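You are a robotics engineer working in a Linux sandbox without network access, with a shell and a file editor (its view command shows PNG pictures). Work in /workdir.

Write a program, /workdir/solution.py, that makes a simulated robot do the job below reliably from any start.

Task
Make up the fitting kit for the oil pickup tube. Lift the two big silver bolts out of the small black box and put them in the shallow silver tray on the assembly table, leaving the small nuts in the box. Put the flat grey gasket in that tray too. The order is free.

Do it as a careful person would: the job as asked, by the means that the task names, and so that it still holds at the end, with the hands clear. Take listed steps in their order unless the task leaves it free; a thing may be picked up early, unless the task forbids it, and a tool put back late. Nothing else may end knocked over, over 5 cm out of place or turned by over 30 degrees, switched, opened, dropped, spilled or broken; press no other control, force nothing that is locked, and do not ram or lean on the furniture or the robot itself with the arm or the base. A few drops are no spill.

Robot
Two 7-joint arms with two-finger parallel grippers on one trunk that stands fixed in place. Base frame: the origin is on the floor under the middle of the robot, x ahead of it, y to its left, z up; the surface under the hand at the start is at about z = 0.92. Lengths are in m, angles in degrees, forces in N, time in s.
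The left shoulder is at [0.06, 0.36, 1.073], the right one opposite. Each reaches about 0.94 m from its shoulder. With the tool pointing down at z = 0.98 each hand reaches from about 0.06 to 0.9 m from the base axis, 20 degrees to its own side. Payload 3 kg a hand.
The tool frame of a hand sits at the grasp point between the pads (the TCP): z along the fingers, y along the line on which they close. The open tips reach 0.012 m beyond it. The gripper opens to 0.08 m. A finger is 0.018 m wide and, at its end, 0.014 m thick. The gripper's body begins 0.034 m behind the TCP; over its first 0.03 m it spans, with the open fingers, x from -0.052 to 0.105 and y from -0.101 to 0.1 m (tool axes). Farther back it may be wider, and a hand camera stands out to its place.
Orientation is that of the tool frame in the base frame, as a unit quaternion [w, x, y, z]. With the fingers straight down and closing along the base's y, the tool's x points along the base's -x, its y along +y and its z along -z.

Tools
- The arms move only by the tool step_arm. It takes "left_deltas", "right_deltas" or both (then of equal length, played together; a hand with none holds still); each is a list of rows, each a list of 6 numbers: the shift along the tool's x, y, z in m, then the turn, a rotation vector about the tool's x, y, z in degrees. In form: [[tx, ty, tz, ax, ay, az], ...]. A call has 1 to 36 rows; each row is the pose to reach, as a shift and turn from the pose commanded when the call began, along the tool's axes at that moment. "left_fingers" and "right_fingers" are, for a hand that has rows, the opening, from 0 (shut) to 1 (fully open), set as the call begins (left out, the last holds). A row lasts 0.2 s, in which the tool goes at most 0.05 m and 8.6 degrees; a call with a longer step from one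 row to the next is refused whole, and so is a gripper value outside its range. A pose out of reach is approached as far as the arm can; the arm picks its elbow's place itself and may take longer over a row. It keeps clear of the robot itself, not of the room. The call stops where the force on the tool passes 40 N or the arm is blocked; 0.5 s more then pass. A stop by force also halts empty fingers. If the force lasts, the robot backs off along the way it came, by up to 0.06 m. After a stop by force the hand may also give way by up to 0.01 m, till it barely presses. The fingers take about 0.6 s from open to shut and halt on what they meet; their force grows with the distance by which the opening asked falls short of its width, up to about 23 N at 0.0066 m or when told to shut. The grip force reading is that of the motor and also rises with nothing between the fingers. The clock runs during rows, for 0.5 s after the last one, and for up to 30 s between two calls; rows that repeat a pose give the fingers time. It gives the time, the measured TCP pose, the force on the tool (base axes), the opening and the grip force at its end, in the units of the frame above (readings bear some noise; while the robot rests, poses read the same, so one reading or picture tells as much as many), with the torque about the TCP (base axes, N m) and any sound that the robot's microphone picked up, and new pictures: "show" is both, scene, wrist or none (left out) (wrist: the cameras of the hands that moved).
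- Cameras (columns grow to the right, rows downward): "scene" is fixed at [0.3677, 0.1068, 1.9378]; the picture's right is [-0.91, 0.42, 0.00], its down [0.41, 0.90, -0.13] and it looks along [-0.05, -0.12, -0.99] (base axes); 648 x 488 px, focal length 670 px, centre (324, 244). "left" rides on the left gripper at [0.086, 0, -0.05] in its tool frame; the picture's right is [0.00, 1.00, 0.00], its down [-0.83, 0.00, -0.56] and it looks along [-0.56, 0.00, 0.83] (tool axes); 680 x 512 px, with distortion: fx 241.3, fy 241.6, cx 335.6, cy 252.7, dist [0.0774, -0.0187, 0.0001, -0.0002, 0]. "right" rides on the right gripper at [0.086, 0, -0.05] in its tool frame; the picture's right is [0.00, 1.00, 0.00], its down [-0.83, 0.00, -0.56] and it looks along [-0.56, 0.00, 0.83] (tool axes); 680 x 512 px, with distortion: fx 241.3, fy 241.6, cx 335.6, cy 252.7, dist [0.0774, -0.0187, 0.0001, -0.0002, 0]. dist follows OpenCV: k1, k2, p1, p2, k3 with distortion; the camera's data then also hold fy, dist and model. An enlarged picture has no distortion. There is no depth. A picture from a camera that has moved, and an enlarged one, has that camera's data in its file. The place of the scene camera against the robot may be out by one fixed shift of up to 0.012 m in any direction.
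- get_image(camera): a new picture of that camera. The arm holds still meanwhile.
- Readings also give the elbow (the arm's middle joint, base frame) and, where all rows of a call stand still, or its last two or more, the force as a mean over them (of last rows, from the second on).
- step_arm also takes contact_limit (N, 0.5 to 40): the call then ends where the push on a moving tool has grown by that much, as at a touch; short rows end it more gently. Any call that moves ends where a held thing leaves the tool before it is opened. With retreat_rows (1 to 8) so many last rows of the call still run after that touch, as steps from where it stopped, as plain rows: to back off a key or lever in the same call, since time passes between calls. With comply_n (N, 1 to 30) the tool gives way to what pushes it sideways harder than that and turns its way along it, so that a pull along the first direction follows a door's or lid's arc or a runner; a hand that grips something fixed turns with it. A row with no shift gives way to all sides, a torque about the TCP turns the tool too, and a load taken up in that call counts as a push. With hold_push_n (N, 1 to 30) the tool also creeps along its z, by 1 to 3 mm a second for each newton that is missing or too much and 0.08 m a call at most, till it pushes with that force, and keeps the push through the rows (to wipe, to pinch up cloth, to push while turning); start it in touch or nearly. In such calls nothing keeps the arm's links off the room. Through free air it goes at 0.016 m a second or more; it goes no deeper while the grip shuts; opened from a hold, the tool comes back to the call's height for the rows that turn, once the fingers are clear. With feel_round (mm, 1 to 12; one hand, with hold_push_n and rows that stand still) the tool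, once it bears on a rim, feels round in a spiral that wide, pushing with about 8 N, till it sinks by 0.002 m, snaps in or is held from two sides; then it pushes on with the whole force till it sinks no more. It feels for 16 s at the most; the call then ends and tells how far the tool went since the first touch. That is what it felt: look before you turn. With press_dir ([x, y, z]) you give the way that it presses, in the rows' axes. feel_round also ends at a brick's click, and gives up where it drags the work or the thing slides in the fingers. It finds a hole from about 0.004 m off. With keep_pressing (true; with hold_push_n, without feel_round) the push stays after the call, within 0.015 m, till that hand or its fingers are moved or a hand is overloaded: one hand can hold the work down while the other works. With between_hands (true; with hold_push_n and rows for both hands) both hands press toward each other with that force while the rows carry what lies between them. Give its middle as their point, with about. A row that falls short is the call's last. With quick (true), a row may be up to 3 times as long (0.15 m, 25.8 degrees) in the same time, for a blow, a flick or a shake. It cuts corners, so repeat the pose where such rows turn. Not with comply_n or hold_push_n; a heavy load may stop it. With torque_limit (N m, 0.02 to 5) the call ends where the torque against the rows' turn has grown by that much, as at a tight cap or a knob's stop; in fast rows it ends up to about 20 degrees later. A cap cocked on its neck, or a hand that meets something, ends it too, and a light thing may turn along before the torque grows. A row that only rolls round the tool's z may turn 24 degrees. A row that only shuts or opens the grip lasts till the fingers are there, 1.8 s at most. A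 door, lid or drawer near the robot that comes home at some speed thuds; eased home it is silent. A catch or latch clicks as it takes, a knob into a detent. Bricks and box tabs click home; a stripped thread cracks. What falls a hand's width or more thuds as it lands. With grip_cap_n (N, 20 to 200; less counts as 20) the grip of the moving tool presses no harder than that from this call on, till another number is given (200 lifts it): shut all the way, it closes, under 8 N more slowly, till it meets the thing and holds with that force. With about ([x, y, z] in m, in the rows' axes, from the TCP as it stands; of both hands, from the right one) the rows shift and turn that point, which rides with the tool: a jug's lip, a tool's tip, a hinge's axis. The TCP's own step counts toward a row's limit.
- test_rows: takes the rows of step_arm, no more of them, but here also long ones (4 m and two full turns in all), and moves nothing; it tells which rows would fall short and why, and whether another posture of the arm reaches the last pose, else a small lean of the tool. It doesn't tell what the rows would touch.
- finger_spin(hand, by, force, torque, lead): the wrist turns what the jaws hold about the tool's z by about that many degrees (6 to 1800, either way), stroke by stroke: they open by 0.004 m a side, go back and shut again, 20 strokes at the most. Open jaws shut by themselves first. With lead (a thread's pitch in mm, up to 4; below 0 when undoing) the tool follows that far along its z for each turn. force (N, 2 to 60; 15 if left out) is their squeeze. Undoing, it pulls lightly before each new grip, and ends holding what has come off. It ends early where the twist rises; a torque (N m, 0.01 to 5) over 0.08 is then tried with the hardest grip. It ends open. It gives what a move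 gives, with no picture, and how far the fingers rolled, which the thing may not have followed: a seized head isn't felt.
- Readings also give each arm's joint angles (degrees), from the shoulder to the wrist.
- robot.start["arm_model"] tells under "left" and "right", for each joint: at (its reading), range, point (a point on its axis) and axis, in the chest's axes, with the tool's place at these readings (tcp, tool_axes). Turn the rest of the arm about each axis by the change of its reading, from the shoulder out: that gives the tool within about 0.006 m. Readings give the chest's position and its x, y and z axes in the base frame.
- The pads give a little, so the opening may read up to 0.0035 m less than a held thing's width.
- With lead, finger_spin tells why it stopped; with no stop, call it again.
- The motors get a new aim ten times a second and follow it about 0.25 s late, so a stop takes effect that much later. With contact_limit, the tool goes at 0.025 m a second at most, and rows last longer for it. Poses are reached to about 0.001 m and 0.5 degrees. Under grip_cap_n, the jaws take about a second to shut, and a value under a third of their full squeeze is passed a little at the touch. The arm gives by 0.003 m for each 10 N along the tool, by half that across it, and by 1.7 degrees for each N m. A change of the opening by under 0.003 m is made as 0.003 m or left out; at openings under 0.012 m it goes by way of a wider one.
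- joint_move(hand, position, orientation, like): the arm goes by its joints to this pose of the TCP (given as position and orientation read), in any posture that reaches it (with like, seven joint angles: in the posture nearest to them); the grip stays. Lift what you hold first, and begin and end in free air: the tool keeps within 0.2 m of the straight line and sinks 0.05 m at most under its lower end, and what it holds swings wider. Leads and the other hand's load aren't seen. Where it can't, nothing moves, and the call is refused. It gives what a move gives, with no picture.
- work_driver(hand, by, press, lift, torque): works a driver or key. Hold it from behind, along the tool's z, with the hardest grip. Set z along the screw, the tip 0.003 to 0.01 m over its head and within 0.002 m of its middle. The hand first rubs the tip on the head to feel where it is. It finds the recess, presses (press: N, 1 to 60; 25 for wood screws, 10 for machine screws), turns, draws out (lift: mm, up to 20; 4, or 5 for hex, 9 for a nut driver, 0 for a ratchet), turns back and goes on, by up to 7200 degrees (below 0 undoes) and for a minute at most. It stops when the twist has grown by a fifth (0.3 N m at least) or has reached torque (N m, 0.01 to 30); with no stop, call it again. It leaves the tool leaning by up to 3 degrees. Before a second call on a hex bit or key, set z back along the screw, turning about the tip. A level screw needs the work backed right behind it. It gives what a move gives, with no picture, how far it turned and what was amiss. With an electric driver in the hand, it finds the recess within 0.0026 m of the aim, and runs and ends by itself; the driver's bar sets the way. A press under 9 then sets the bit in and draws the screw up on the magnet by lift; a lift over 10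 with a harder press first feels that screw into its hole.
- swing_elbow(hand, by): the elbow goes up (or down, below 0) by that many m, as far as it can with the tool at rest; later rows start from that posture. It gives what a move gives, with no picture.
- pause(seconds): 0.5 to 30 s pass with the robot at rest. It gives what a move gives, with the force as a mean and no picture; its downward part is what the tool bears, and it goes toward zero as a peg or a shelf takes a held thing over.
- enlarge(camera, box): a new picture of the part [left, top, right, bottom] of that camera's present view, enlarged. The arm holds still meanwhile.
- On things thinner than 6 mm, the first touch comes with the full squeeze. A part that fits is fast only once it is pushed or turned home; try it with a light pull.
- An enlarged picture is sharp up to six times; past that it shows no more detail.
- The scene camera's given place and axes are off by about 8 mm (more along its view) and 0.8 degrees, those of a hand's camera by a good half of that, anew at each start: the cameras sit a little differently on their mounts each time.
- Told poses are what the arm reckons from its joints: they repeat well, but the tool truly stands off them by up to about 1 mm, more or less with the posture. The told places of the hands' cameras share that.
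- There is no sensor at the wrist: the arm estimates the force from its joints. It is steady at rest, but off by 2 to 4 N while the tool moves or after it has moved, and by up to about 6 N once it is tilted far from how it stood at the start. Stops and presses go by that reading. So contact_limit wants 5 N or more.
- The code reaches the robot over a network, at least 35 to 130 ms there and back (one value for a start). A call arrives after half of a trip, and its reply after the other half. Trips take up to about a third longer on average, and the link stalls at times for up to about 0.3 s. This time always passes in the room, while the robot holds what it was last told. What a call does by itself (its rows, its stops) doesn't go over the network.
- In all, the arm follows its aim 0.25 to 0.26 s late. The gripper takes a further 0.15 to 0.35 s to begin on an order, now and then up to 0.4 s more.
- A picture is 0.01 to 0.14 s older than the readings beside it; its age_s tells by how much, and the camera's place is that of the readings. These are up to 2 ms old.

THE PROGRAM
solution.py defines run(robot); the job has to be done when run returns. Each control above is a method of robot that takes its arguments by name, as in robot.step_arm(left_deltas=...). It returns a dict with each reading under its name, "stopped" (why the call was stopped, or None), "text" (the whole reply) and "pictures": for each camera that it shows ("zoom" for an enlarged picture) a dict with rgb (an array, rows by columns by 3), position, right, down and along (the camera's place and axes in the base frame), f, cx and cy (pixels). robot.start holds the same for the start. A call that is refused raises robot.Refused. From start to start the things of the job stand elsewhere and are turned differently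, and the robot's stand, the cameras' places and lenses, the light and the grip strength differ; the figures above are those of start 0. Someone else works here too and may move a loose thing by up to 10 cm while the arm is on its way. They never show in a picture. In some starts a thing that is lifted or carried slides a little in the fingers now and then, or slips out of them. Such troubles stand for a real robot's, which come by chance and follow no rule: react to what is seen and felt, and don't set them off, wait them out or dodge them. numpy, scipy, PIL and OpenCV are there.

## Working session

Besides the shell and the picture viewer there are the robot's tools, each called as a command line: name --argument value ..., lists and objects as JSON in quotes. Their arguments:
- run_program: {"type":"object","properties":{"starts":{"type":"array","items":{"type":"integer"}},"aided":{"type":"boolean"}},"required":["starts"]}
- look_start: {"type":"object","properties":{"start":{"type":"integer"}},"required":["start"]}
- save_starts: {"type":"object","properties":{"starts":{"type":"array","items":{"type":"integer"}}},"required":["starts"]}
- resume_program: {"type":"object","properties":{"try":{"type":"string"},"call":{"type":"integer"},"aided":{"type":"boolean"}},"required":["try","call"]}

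Start 0 reads:
time_s: 0.0
left_position: [0.4711, 0.2639, 1.2438]
left_orientation: [0.0, 0.0, 1.0, 0.0]
left_ft_force: [0.0, 0.0, 0.0]
left_wrist_torque: [0.0, 0.0, 0.0]
left_grip_width: 0.0802
left_finger_force: 0.0
left_joint angles: [5.0, -24.5, 6.4, 118.2, 2.7, 86.1, 10.6]
left_elbow: [0.0032, 0.3561, 1.395]
right_position: [0.5699, -0.1848, 1.1959]
right_orientation: [0.0, 0.0, 1.0, 0.0]
right_ft_force: [0.0, 0.0, 0.0]
right_wrist_torque: [0.0, 0.0, 0.0]
right_grip_width: 0.0802
right_finger_force: 0.1
right_joint angles: [13.7, -4.3, 5.1, 105.2, 0.4, 79.1, 18.7]
right_elbow: [0.115, -0.3391, 1.394]
chest position: [-0.0001, 0.0001, 1.073]
chest axes: [[1.0, -0.0002, 0.0], [0.0002, 1.0, 0.0], [0.0, 0.0, 1.0]]
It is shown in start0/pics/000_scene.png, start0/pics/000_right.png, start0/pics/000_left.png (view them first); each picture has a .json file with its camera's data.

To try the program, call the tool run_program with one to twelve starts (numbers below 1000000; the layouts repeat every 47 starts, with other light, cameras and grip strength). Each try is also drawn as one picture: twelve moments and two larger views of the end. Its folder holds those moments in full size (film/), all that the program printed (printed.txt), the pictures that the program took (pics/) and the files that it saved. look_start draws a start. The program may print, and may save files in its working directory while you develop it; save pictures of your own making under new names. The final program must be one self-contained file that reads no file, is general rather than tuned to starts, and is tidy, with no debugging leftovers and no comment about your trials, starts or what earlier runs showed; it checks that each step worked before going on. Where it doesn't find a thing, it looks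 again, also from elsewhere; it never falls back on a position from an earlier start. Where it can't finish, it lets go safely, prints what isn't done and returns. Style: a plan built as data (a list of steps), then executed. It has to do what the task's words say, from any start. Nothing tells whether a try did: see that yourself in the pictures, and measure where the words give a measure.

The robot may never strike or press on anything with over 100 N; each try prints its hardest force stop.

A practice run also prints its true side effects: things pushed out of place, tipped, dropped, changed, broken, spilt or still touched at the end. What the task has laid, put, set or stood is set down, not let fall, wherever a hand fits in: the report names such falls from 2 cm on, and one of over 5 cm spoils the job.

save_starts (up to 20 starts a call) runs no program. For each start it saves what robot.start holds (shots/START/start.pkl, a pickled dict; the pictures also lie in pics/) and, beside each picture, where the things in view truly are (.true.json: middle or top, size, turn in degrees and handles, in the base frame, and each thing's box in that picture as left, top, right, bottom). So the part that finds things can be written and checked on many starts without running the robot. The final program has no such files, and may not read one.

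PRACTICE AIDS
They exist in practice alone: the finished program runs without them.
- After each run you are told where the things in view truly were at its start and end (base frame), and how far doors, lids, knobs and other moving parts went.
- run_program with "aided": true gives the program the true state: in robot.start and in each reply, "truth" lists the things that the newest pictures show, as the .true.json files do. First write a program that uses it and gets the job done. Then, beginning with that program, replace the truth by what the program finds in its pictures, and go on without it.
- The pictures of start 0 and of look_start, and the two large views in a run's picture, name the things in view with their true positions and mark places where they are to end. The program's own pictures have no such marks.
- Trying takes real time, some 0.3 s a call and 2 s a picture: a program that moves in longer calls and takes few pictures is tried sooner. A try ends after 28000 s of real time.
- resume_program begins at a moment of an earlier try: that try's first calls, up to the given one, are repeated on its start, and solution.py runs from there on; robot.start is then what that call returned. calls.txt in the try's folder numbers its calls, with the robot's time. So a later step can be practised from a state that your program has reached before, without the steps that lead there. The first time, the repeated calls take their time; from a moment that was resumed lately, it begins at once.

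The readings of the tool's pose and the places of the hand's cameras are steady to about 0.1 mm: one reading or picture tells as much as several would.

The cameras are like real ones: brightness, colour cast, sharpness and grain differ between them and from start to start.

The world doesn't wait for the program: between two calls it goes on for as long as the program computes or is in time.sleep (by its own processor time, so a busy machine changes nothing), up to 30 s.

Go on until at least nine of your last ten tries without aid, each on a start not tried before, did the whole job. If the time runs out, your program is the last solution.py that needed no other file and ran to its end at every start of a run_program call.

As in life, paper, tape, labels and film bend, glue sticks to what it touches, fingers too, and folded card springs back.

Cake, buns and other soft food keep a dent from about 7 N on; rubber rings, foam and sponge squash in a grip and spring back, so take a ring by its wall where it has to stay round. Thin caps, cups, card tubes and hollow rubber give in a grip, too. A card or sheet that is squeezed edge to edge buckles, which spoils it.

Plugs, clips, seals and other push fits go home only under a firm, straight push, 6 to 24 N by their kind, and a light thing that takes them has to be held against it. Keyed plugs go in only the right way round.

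```bash
cd /workdir; ls -laR . | head -50; cat start0/pics/*.json; nproc; python3 -c "import cv2, scipy, numpy; print(cv2.__version__, scipy.__version__, numpy.__version__)"; pip list 2>/dev/null
```

```text
.:
total 16
drwxr-xr-x  4 agent agent 4096 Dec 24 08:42 .
drwxr-xr-x 22 root  root  4096 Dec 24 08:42 ..
drwxr-xr-x  2 agent agent 4096 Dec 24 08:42 pics
drwxr-xr-x  3 agent agent 4096 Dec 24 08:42 start0

./pics:
total 8
drwxr-xr-x 2 agent agent 4096 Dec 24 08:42 .
drwxr-xr-x 4 agent agent 4096 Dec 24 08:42 ..

./start0:
total 12
drwxr-xr-x 3 agent agent 4096 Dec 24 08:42 .
drwxr-xr-x 4 agent agent 4096 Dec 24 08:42 ..
drwxr-xr-x 2 agent agent 4096 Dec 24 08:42 pics

./start0/pics:
total 1480
drwxr-xr-x 2 agent agent   4096 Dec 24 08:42 .
drwxr-xr-x 3 agent agent   4096 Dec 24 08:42 ..
-rw-r--r-- 1 agent agent    276 Jan  1  1970 000_left.json
-rw-r--r-- 1 agent agent 525563 Jan  1  1970 000_left.png
-rw-r--r-- 1 agent agent    274 Jan  1  1970 000_right.json
-rw-r--r-- 1 agent agent 482303 Jan  1  1970 000_right.png
-rw-r--r-- 1 agent agent    198 Jan  1  1970 000_scene.json
-rw-r--r-- 1 agent agent 482007 Jan  1  1970 000_scene.png
{"position": [0.3844, 0.2637, 1.2947], "right": [0.0007, 1.0, -0.0001], "down": [0.8275, -0.0005, 0.5615], "along": [0.5615, -0.0005, -0.8275], "f": 241.3, "cx": 335.6, "cy": 252.7, "fy": 241.6, "dist": [0.0774, -0.0187, 0.0001, -0.0002, 0], "model": "radial", "age_s": 0.017}{"position": [0.4833, -0.1846, 1.2467], "right": [0.0006, 1.0, -0.0], "down": [0.8273, -0.0006, 0.5618], "along": [0.5618, -0.0003, -0.8273], "f": 241.3, "cx": 335.6, "cy": 252.7, "fy": 241.6, "dist": [0.0774, -0.0187, 0.0001, -0.0002, 0], "model": "radial", "age_s": 0.025}{"position": [0.3677, 0.1068, 1.9378], "right": [-0.9091, 0.4166, 0.0], "down": [0.4131, 0.9013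, -0.1302], "along": [-0.0542, -0.1183, -0.9915], "f": 670.4, "cx": 324.0, "cy": 244.0, "age_s": 0.035}2
4.12.0 1.16.1 2.3.5
```

View /workdir/start0/pics/000_scene.png

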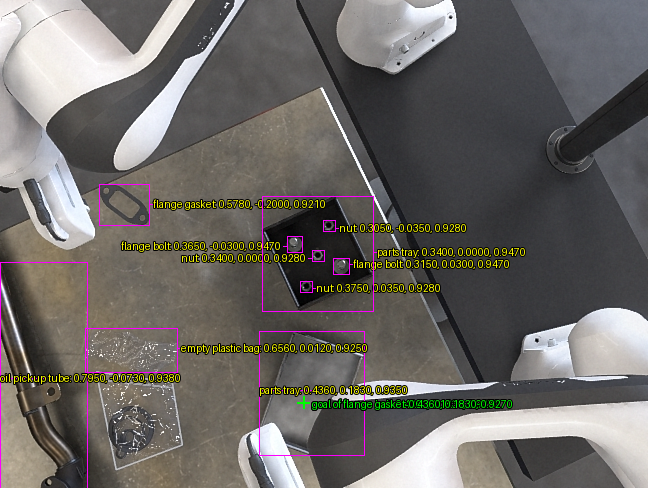

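View /workdir/start0/pics/000_right.png

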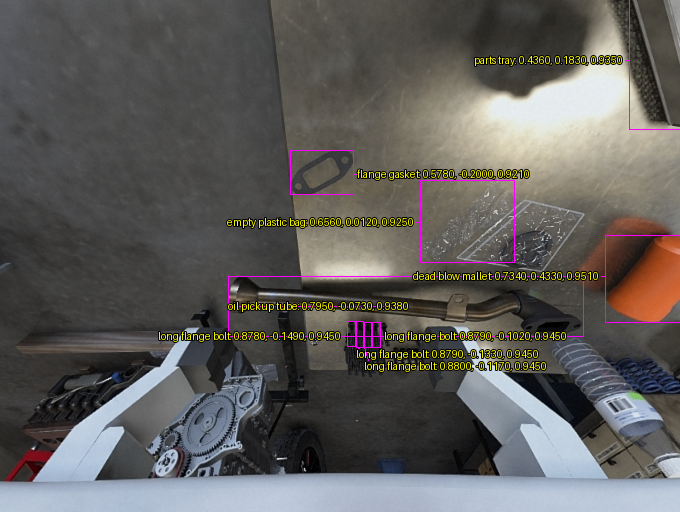

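View /workdir/start0/pics/000_left.png

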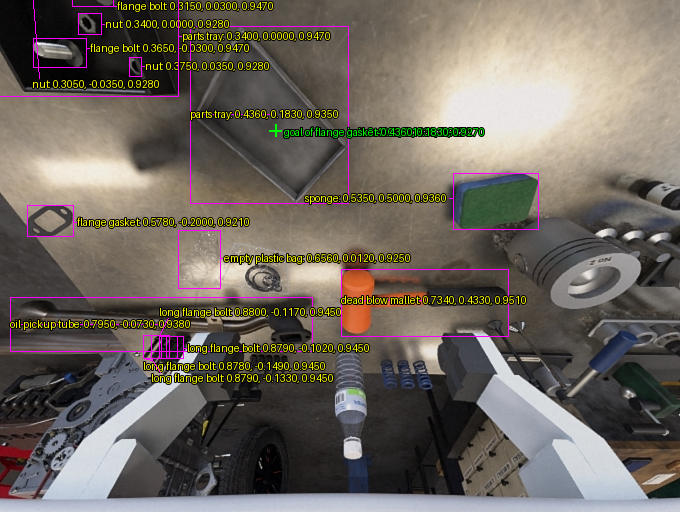

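save_starts --starts '[0,1,2,3,4,5,6,7,8,9,10,11,12,13,14,15,16,17,18,19]'

```text
shots/0: start.pkl, pics/000_scene.true.json, pics/000_right.true.json, pics/000_left.true.json
shots/1: start.pkl, pics/000_scene.true.json, pics/000_right.true.json, pics/000_left.true.json
shots/2: start.pkl, pics/000_scene.true.json, pics/000_right.true.json, pics/000_left.true.json
shots/3: start.pkl, pics/000_scene.true.json, pics/000_right.true.json, pics/000_left.true.json
shots/4: start.pkl, pics/000_scene.true.json, pics/000_right.true.json, pics/000_left.true.json
shots/5: start.pkl, pics/000_scene.true.json, pics/000_right.true.json, pics/000_left.true.json
shots/6: start.pkl, pics/000_scene.true.json, pics/000_right.true.json, pics/000_left.true.json
shots/7: start.pkl, pics/000_scene.true.json, pics/000_right.true.json, pics/000_left.true.json
shots/8: start.pkl, pics/000_scene.true.json, pics/000_right.true.json, pics/000_left.true.json
shots/9: start.pkl, pics/000_scene.true.json, pics/000_right.true.json, pics/000_left.true.json
shots/10: start.pkl, pics/000_scene.true.json, pics/000_right.true.json, pics/000_left.true.json
shots/11: start.pkl, pics/000_scene.true.json, pics/000_right.true.json, pics/000_left.true.json
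shots/12: start.pkl, pics/000_scene.true.json, pics/000_right.true.json, pics/000_left.true.json
shots/13: start.pkl, pics/000_scene.true.json, pics/000_right.true.json, pics/000_left.true.json
shots/14: start.pkl, pics/000_scene.true.json, pics/000_right.true.json, pics/000_left.true.json
shots/15: start.pkl, pics/000_scene.true.json, pics/000_right.true.json, pics/000_left.true.json
shots/16: start.pkl, pics/000_scene.true.json, pics/000_right.true.json, pics/000_left.true.json
shots/17: start.pkl, pics/000_scene.true.json, pics/000_right.true.json, pics/000_left.true.json
shots/18: start.pkl, pics/000_scene.true.json, pics/000_right.true.json, pics/000_left.true.json
shots/19: start.pkl, pics/000_scene.true.json, pics/000_right.true.json, pics/000_left.true.json
```

```bash
cd /workdir; ls -R shots/0 shots/1; cat shots/0/pics/*scene.true.json; python3 -c "
import pickle
d=pickle.load(open('shots/0/start.pkl','rb'))
for k,v in d.items():
    if k=='pictures':
        for c,p in v.items(): print(c,{a:(b if a!='rgb' else b.shape) for a,b in p.items()})
    else: print(k,repr(v))
"
```

```text
shots/0:
pics
start.pkl

shots/0/pics:
000_left.json
000_left.png
000_left.true.json
000_right.json
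000_right.png
000_right.true.json
000_scene.json
000_scene.png
000_scene.true.json

shots/1:
pics
start.pkl

shots/1/pics:
000_left.json
000_left.png
000_left.true.json
000_right.json
000_right.png
000_right.true.json
000_scene.json
000_scene.png
000_scene.true.json
{"time_s": 0.0, "things": [{"name": "flange bolt", "centre": [0.365, -0.03, 0.947], "size": [0.024, 0.022, 0.046], "yaw": -90.0, "tilt": 0, "foot_top_z": [0.924, 0.969], "box": [287, 236, 302, 252]}, {"name": "parts tray", "centre": [0.436, 0.183, 0.935], "size": [0.16, 0.11, 0.03], "yaw": 46.0, "tilt": 0, "foot_top_z": [0.92, 0.95], "box": [259, 331, 364, 455]}, {"name": "flange bolt", "centre": [0.315, 0.03, 0.947], "size": [0.024, 0.022, 0.046], "yaw": -90.0, "tilt": 0, "foot_top_z": [0.924, 0.969], "box": [333, 258, 349, 274]}, {"name": "flange gasket", "centre": [0.578, -0.2, 0.921], "size": [0.093, 0.038, 0.002], "yaw": 119.0, "tilt": 0, "foot_top_z": [0.92, 0.922], "box": [99, 184, 149, 225]}, {"name": "nut", "centre": [0.305, -0.035, 0.928], "size": [0.018, 0.016, 0.008], "yaw": -90.0, "tilt": 0, "foot_top_z": [0.924, 0.932], "box": [323, 220, 335, 231]}, {"name": "nut", "centre": [0.375, 0.035, 0.928], "size": [0.018, 0.016, 0.008], "yaw": -90.0, "tilt": 0, "foot_top_z": [0.924, 0.932], "box": [300, 281, 312, 292]}, {"name": "nut", "centre": [0.34, 0.0, 0.928], "size": [0.018, 0.016, 0.008], "yaw": -90.0, "tilt": 0, "foot_top_z": [0.924, 0.932], "box": [312, 250, 324, 261]}, {"name": "empty plastic bag", "centre": [0.656, 0.012, 0.925], "corners": [[0.725, -0.006, 0.922], [0.611, 0.058, 0.938], [0.587, 0.03, 0.923], [0.696, -0.044, 0.92]], "top_z": 0.938, "own_corners": [[0.611, 0.058, 0.938], [0.587, 0.03, 0.923], [0.696, -0.044, 0.92], [0.725, -0.006, 0.922]], "lies_open": 0.71, "box": [85, 328, 177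, 372]}, {"name": "oil pickup tube", "centre": [0.795, -0.073, 0.938], "size": [0.57, 0.078, 0.077], "yaw": -90.0, "tilt": 0, "foot_top_z": [0.898, 0.979], "box": [0, 262, 87, 488]}, {"name": "parts tray", "centre": [0.34, 0.0, 0.947], "size": [0.13, 0.12, 0.055], "yaw": -90.0, "tilt": 0, "foot_top_z": [0.92, 0.975], "box": [262, 196, 373, 311]}, {"name": "sponge", "centre": [0.535, 0.5, 0.936], "corners": [[0.572, 0.461, 0.923], [0.557, 0.549, 0.923], [0.498, 0.539, 0.923], [0.513, 0.451, 0.937]], "top_z": 0.952}, {"name": "long flange bolt", "centre": [0.878, -0.149, 0.945], "size": [0.014, 0.014, 0.05], "yaw": -56.0, "tilt": 0, "foot_top_z": [0.92, 0.97]}, {"name": "long flange bolt", "centre": [0.879, -0.133, 0.945], "size": [0.014, 0.014, 0.05], "yaw": -67.0, "tilt": 0, "foot_top_z": [0.92, 0.97]}, {"name": "long flange bolt", "centre": [0.88, -0.117, 0.945], "size": [0.014, 0.014, 0.05], "yaw": -81.0, "tilt": 0, "foot_top_z": [0.92, 0.97]}, {"name": "long flange bolt", "centre": [0.879, -0.102, 0.945], "size": [0.014, 0.014, 0.05], "yaw": -76.0, "tilt": 0, "foot_top_z": [0.92, 0.97]}, {"name": "dead blow mallet", "centre": [0.734, 0.433, 0.951], "size": [0.322, 0.12, 0.062], "yaw": -89.0, "tilt": 0, "foot_top_z": [0.919, 0.982]}]}stopped None
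text 'time_s: 0.0\nleft_position: [0.4711, 0.2639, 1.2438]\nleft_orientation: [0.0, 0.0, 1.0, 0.0]\nleft_ft_force: [0.0, 0.0, 0.0]\nleft_wrist_torque: [0.0, 0.0, 0.0]\nleft_grip_width: 0.0802\nleft_finger_force: 0.0\nleft_joint angles: [5.0, -24.5, 6.4, 118.2, 2.7, 86.1, 10.6]\nleft_elbow: [0.0032, 0.3561, 1.395]\nright_position: [0.5699, -0.1848, 1.1959]\nright_orientation: [0.0, 0.0, 1.0, 0.0]\nright_ft_force: [0.0, 0.0, 0.0]\nright_wrist_torque: [0.0, 0.0, 0.0]\nright_grip_width: 0.0802\nright_finger_force: 0.1\nright_joint angles: [13.7, -4.3, 5.1, 105.2, 0.4, 79.1, 18.7]\nright_elbow: [0.115, -0.3391, 1.394]\nchest position: [-0.0001, 0.0001, 1.073]\nchest axes: [[1.0, -0.0002, 0.0], [0.0002, 1.0, 0.0], [0.0, 0.0, 1.0]]'
time_s 0.0
left_position [0.4711, 0.2639, 1.2438]
left_orientation [0.0, 0.0, 1.0, 0.0]
left_ft_force [0.0, 0.0, 0.0]
left_wrist_torque [0.0, 0.0, 0.0]
left_grip_width 0.0802
left_finger_force 0.0
left_joint angles [5.0, -24.5, 6.4, 118.2, 2.7, 86.1, 10.6]
left_elbow [0.0032, 0.3561, 1.395]
right_position [0.5699, -0.1848, 1.1959]
right_orientation [0.0, 0.0, 1.0, 0.0]
right_ft_force [0.0, 0.0, 0.0]
right_wrist_torque [0.0, 0.0, 0.0]
right_grip_width 0.0802
right_finger_force 0.1
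right_joint angles [13.7, -4.3, 5.1, 105.2, 0.4, 79.1, 18.7]
right_elbow [0.115, -0.3391, 1.394]
chest position [-0.0001, 0.0001, 1.073]
chest axes [[1.0, -0.0002, 0.0], [0.0002, 1.0, 0.0], [0.0, 0.0, 1.0]]
scene {'position': array([0.3677, 0.1068, 1.9378]), 'right': array([-0.9091,  0.4166,  0.    ]), 'down': array([ 0.4131,  0.9013, -0.1302]), 'along': array([-0.0542, -0.1183, -0.9915]), 'f': 670.4, 'cx': 324.0, 'cy': 244.0, 'age_s': 0.035, 'rgb': (488, 648, 3)}
right {'position': array([ 0.4833, -0.1846,  1.2467]), 'right': array([ 6.e-04,  1.e+00, -0.e+00]), 'down': array([ 8.273e-01, -6.000e-04,  5.618e-01]), 'along': array([ 5.618e-01, -3.000e-04, -8.273e-01]), 'f': 241.3, 'cx': 335.6, 'cy': 252.7, 'fy': 241.6, 'dist': array([ 0.0774, -0.0187,  0.0001, -0.0002,  0.    ]), 'model': 'radial', 'age_s': 0.025, 'rgb': (512, 680, 3)}
left {'position': array([0.3844, 0.2637, 1.2947]), 'right': array([ 7.e-04,  1.e+00, -1.e-04]), 'down': array([ 8.275e-01, -5.000e-04,  5.615e-01]), 'along': array([ 5.615e-01, -5.000e-04, -8.275e-01]), 'f': 241.3, 'cx': 335.6, 'cy': 252.7, 'fy': 241.6, 'dist': array([ 0.0774, -0.0187,  0.0001, -0.0002,  0.    ]), 'model': 'radial', 'age_s': 0.017, 'rgb': (512, 680, 3)}
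arm_model {'left': {'at': [4.97, -24.46, 6.43, 118.22, 2.67, 86.12, 10.63], 'range': [[-164.0, 164.0], [-99.0, 99.0], [-164.0, 164.0], [6.0, 174.0], [-164.0, 164.0], [-33.0, 179.0], [-209.0, 119.0]], 'point': [[0.06, 0.36, 0.0], [0.06, 0.36, 0.0], [-0.0704, 0.3713, 0.2876], [0.0032, 0.3557, 0.3216], [0.3845, 0.2801, 0.3777], [0.3845, 0.2801, 0.3777], [0.471, 0.2639, 0.2707]], 'axis': [[0.0, 0.0, -1.0], [0.0866, 0.9962, 0.0], [0.4125, -0.0359, -0.9102], [0.1876, 0.9812, 0.0464], [-0.9805, 0.1842, 0.0679], [0.1847, 0.9828, -0.0001], [0.0003, 0.0, 1.0]], 'slides': [False, False, False, False, False, False, False], 'tcp': [0.4709, 0.2639, 0.1707], 'tool_axes': [[-1.0, 0.0002, 0.0003], [0.0002, 1.0, 0.0], [-0.0003, 0.0, -1.0]]}, 'right': {'at': [13.67, -4.35, 5.1, 105.21, 0.39, 79.08, 18.69], 'range': [[-164.0, 164.0], [-99.0, 99.0], [-164.0, 164.0], [6.0, 174.0], [-164.0, 164.0], [-33.0, 179.0], [-209.0, 119.0]], 'point': [[0.06, -0.36, 0.0], [0.06, -0.36, 0.0], [0.0367, -0.3657, 0.3151], [0.1146, -0.3392, 0.3213], [0.4864, -0.2129, 0.3298], [0.4864, -0.2129, 0.3298], [0.5699, -0.1847, 0.2229]], 'axis': [[0.0, 0.0, 1.0], [-0.2364, 0.9717, 0.0], [-0.0736, -0.0179, 0.9971], [-0.3215, 0.9469, -0.0067], [0.9303, 0.3145, -0.1888], [-0.3203, 0.9473, 0.0], [0.0006, 0.0002, -1.0]], 'slides': [False, False, False, False, False, False, False], 'tcp': [0.5699, -0.1846, 0.1229], 'tool_axes': [[-1.0, 0.0002, -0.0006], [0.0002, 1.0, 0.0002], [0.0006, 0.0002, -1.0]]}}
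```

save_starts --starts '[20,21,22,23,24,25,26,27,28,29,30,31,32,33,34,35,36]'

```text
shots/20: start.pkl, pics/000_scene.true.json, pics/000_right.true.json, pics/000_left.true.json
shots/21: start.pkl, pics/000_scene.true.json, pics/000_right.true.json, pics/000_left.true.json
shots/22: start.pkl, pics/000_scene.true.json, pics/000_right.true.json, pics/000_left.true.json
shots/23: start.pkl, pics/000_scene.true.json, pics/000_right.true.json, pics/000_left.true.json
shots/24: start.pkl, pics/000_scene.true.json, pics/000_right.true.json, pics/000_left.true.json
shots/25: start.pkl, pics/000_scene.true.json, pics/000_right.true.json, pics/000_left.true.json
shots/26: start.pkl, pics/000_scene.true.json, pics/000_right.true.json, pics/000_left.true.json
shots/27: start.pkl, pics/000_scene.true.json, pics/000_right.true.json, pics/000_left.true.json
shots/28: start.pkl, pics/000_scene.true.json, pics/000_right.true.json, pics/000_left.true.json
shots/29: start.pkl, pics/000_scene.true.json, pics/000_right.true.json, pics/000_left.true.json
shots/30: start.pkl, pics/000_scene.true.json, pics/000_right.true.json, pics/000_left.true.json
shots/31: start.pkl, pics/000_scene.true.json, pics/000_right.true.json, pics/000_left.true.json
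shots/32: start.pkl, pics/000_scene.true.json, pics/000_right.true.json, pics/000_left.true.json
shots/33: start.pkl, pics/000_scene.true.json, pics/000_right.true.json, pics/000_left.true.json
shots/34: start.pkl, pics/000_scene.true.json, pics/000_right.true.json, pics/000_left.true.json
shots/35: start.pkl, pics/000_scene.true.json, pics/000_right.true.json, pics/000_left.true.json
shots/36: start.pkl, pics/000_scene.true.json, pics/000_right.true.json, pics/000_left.true.json
```

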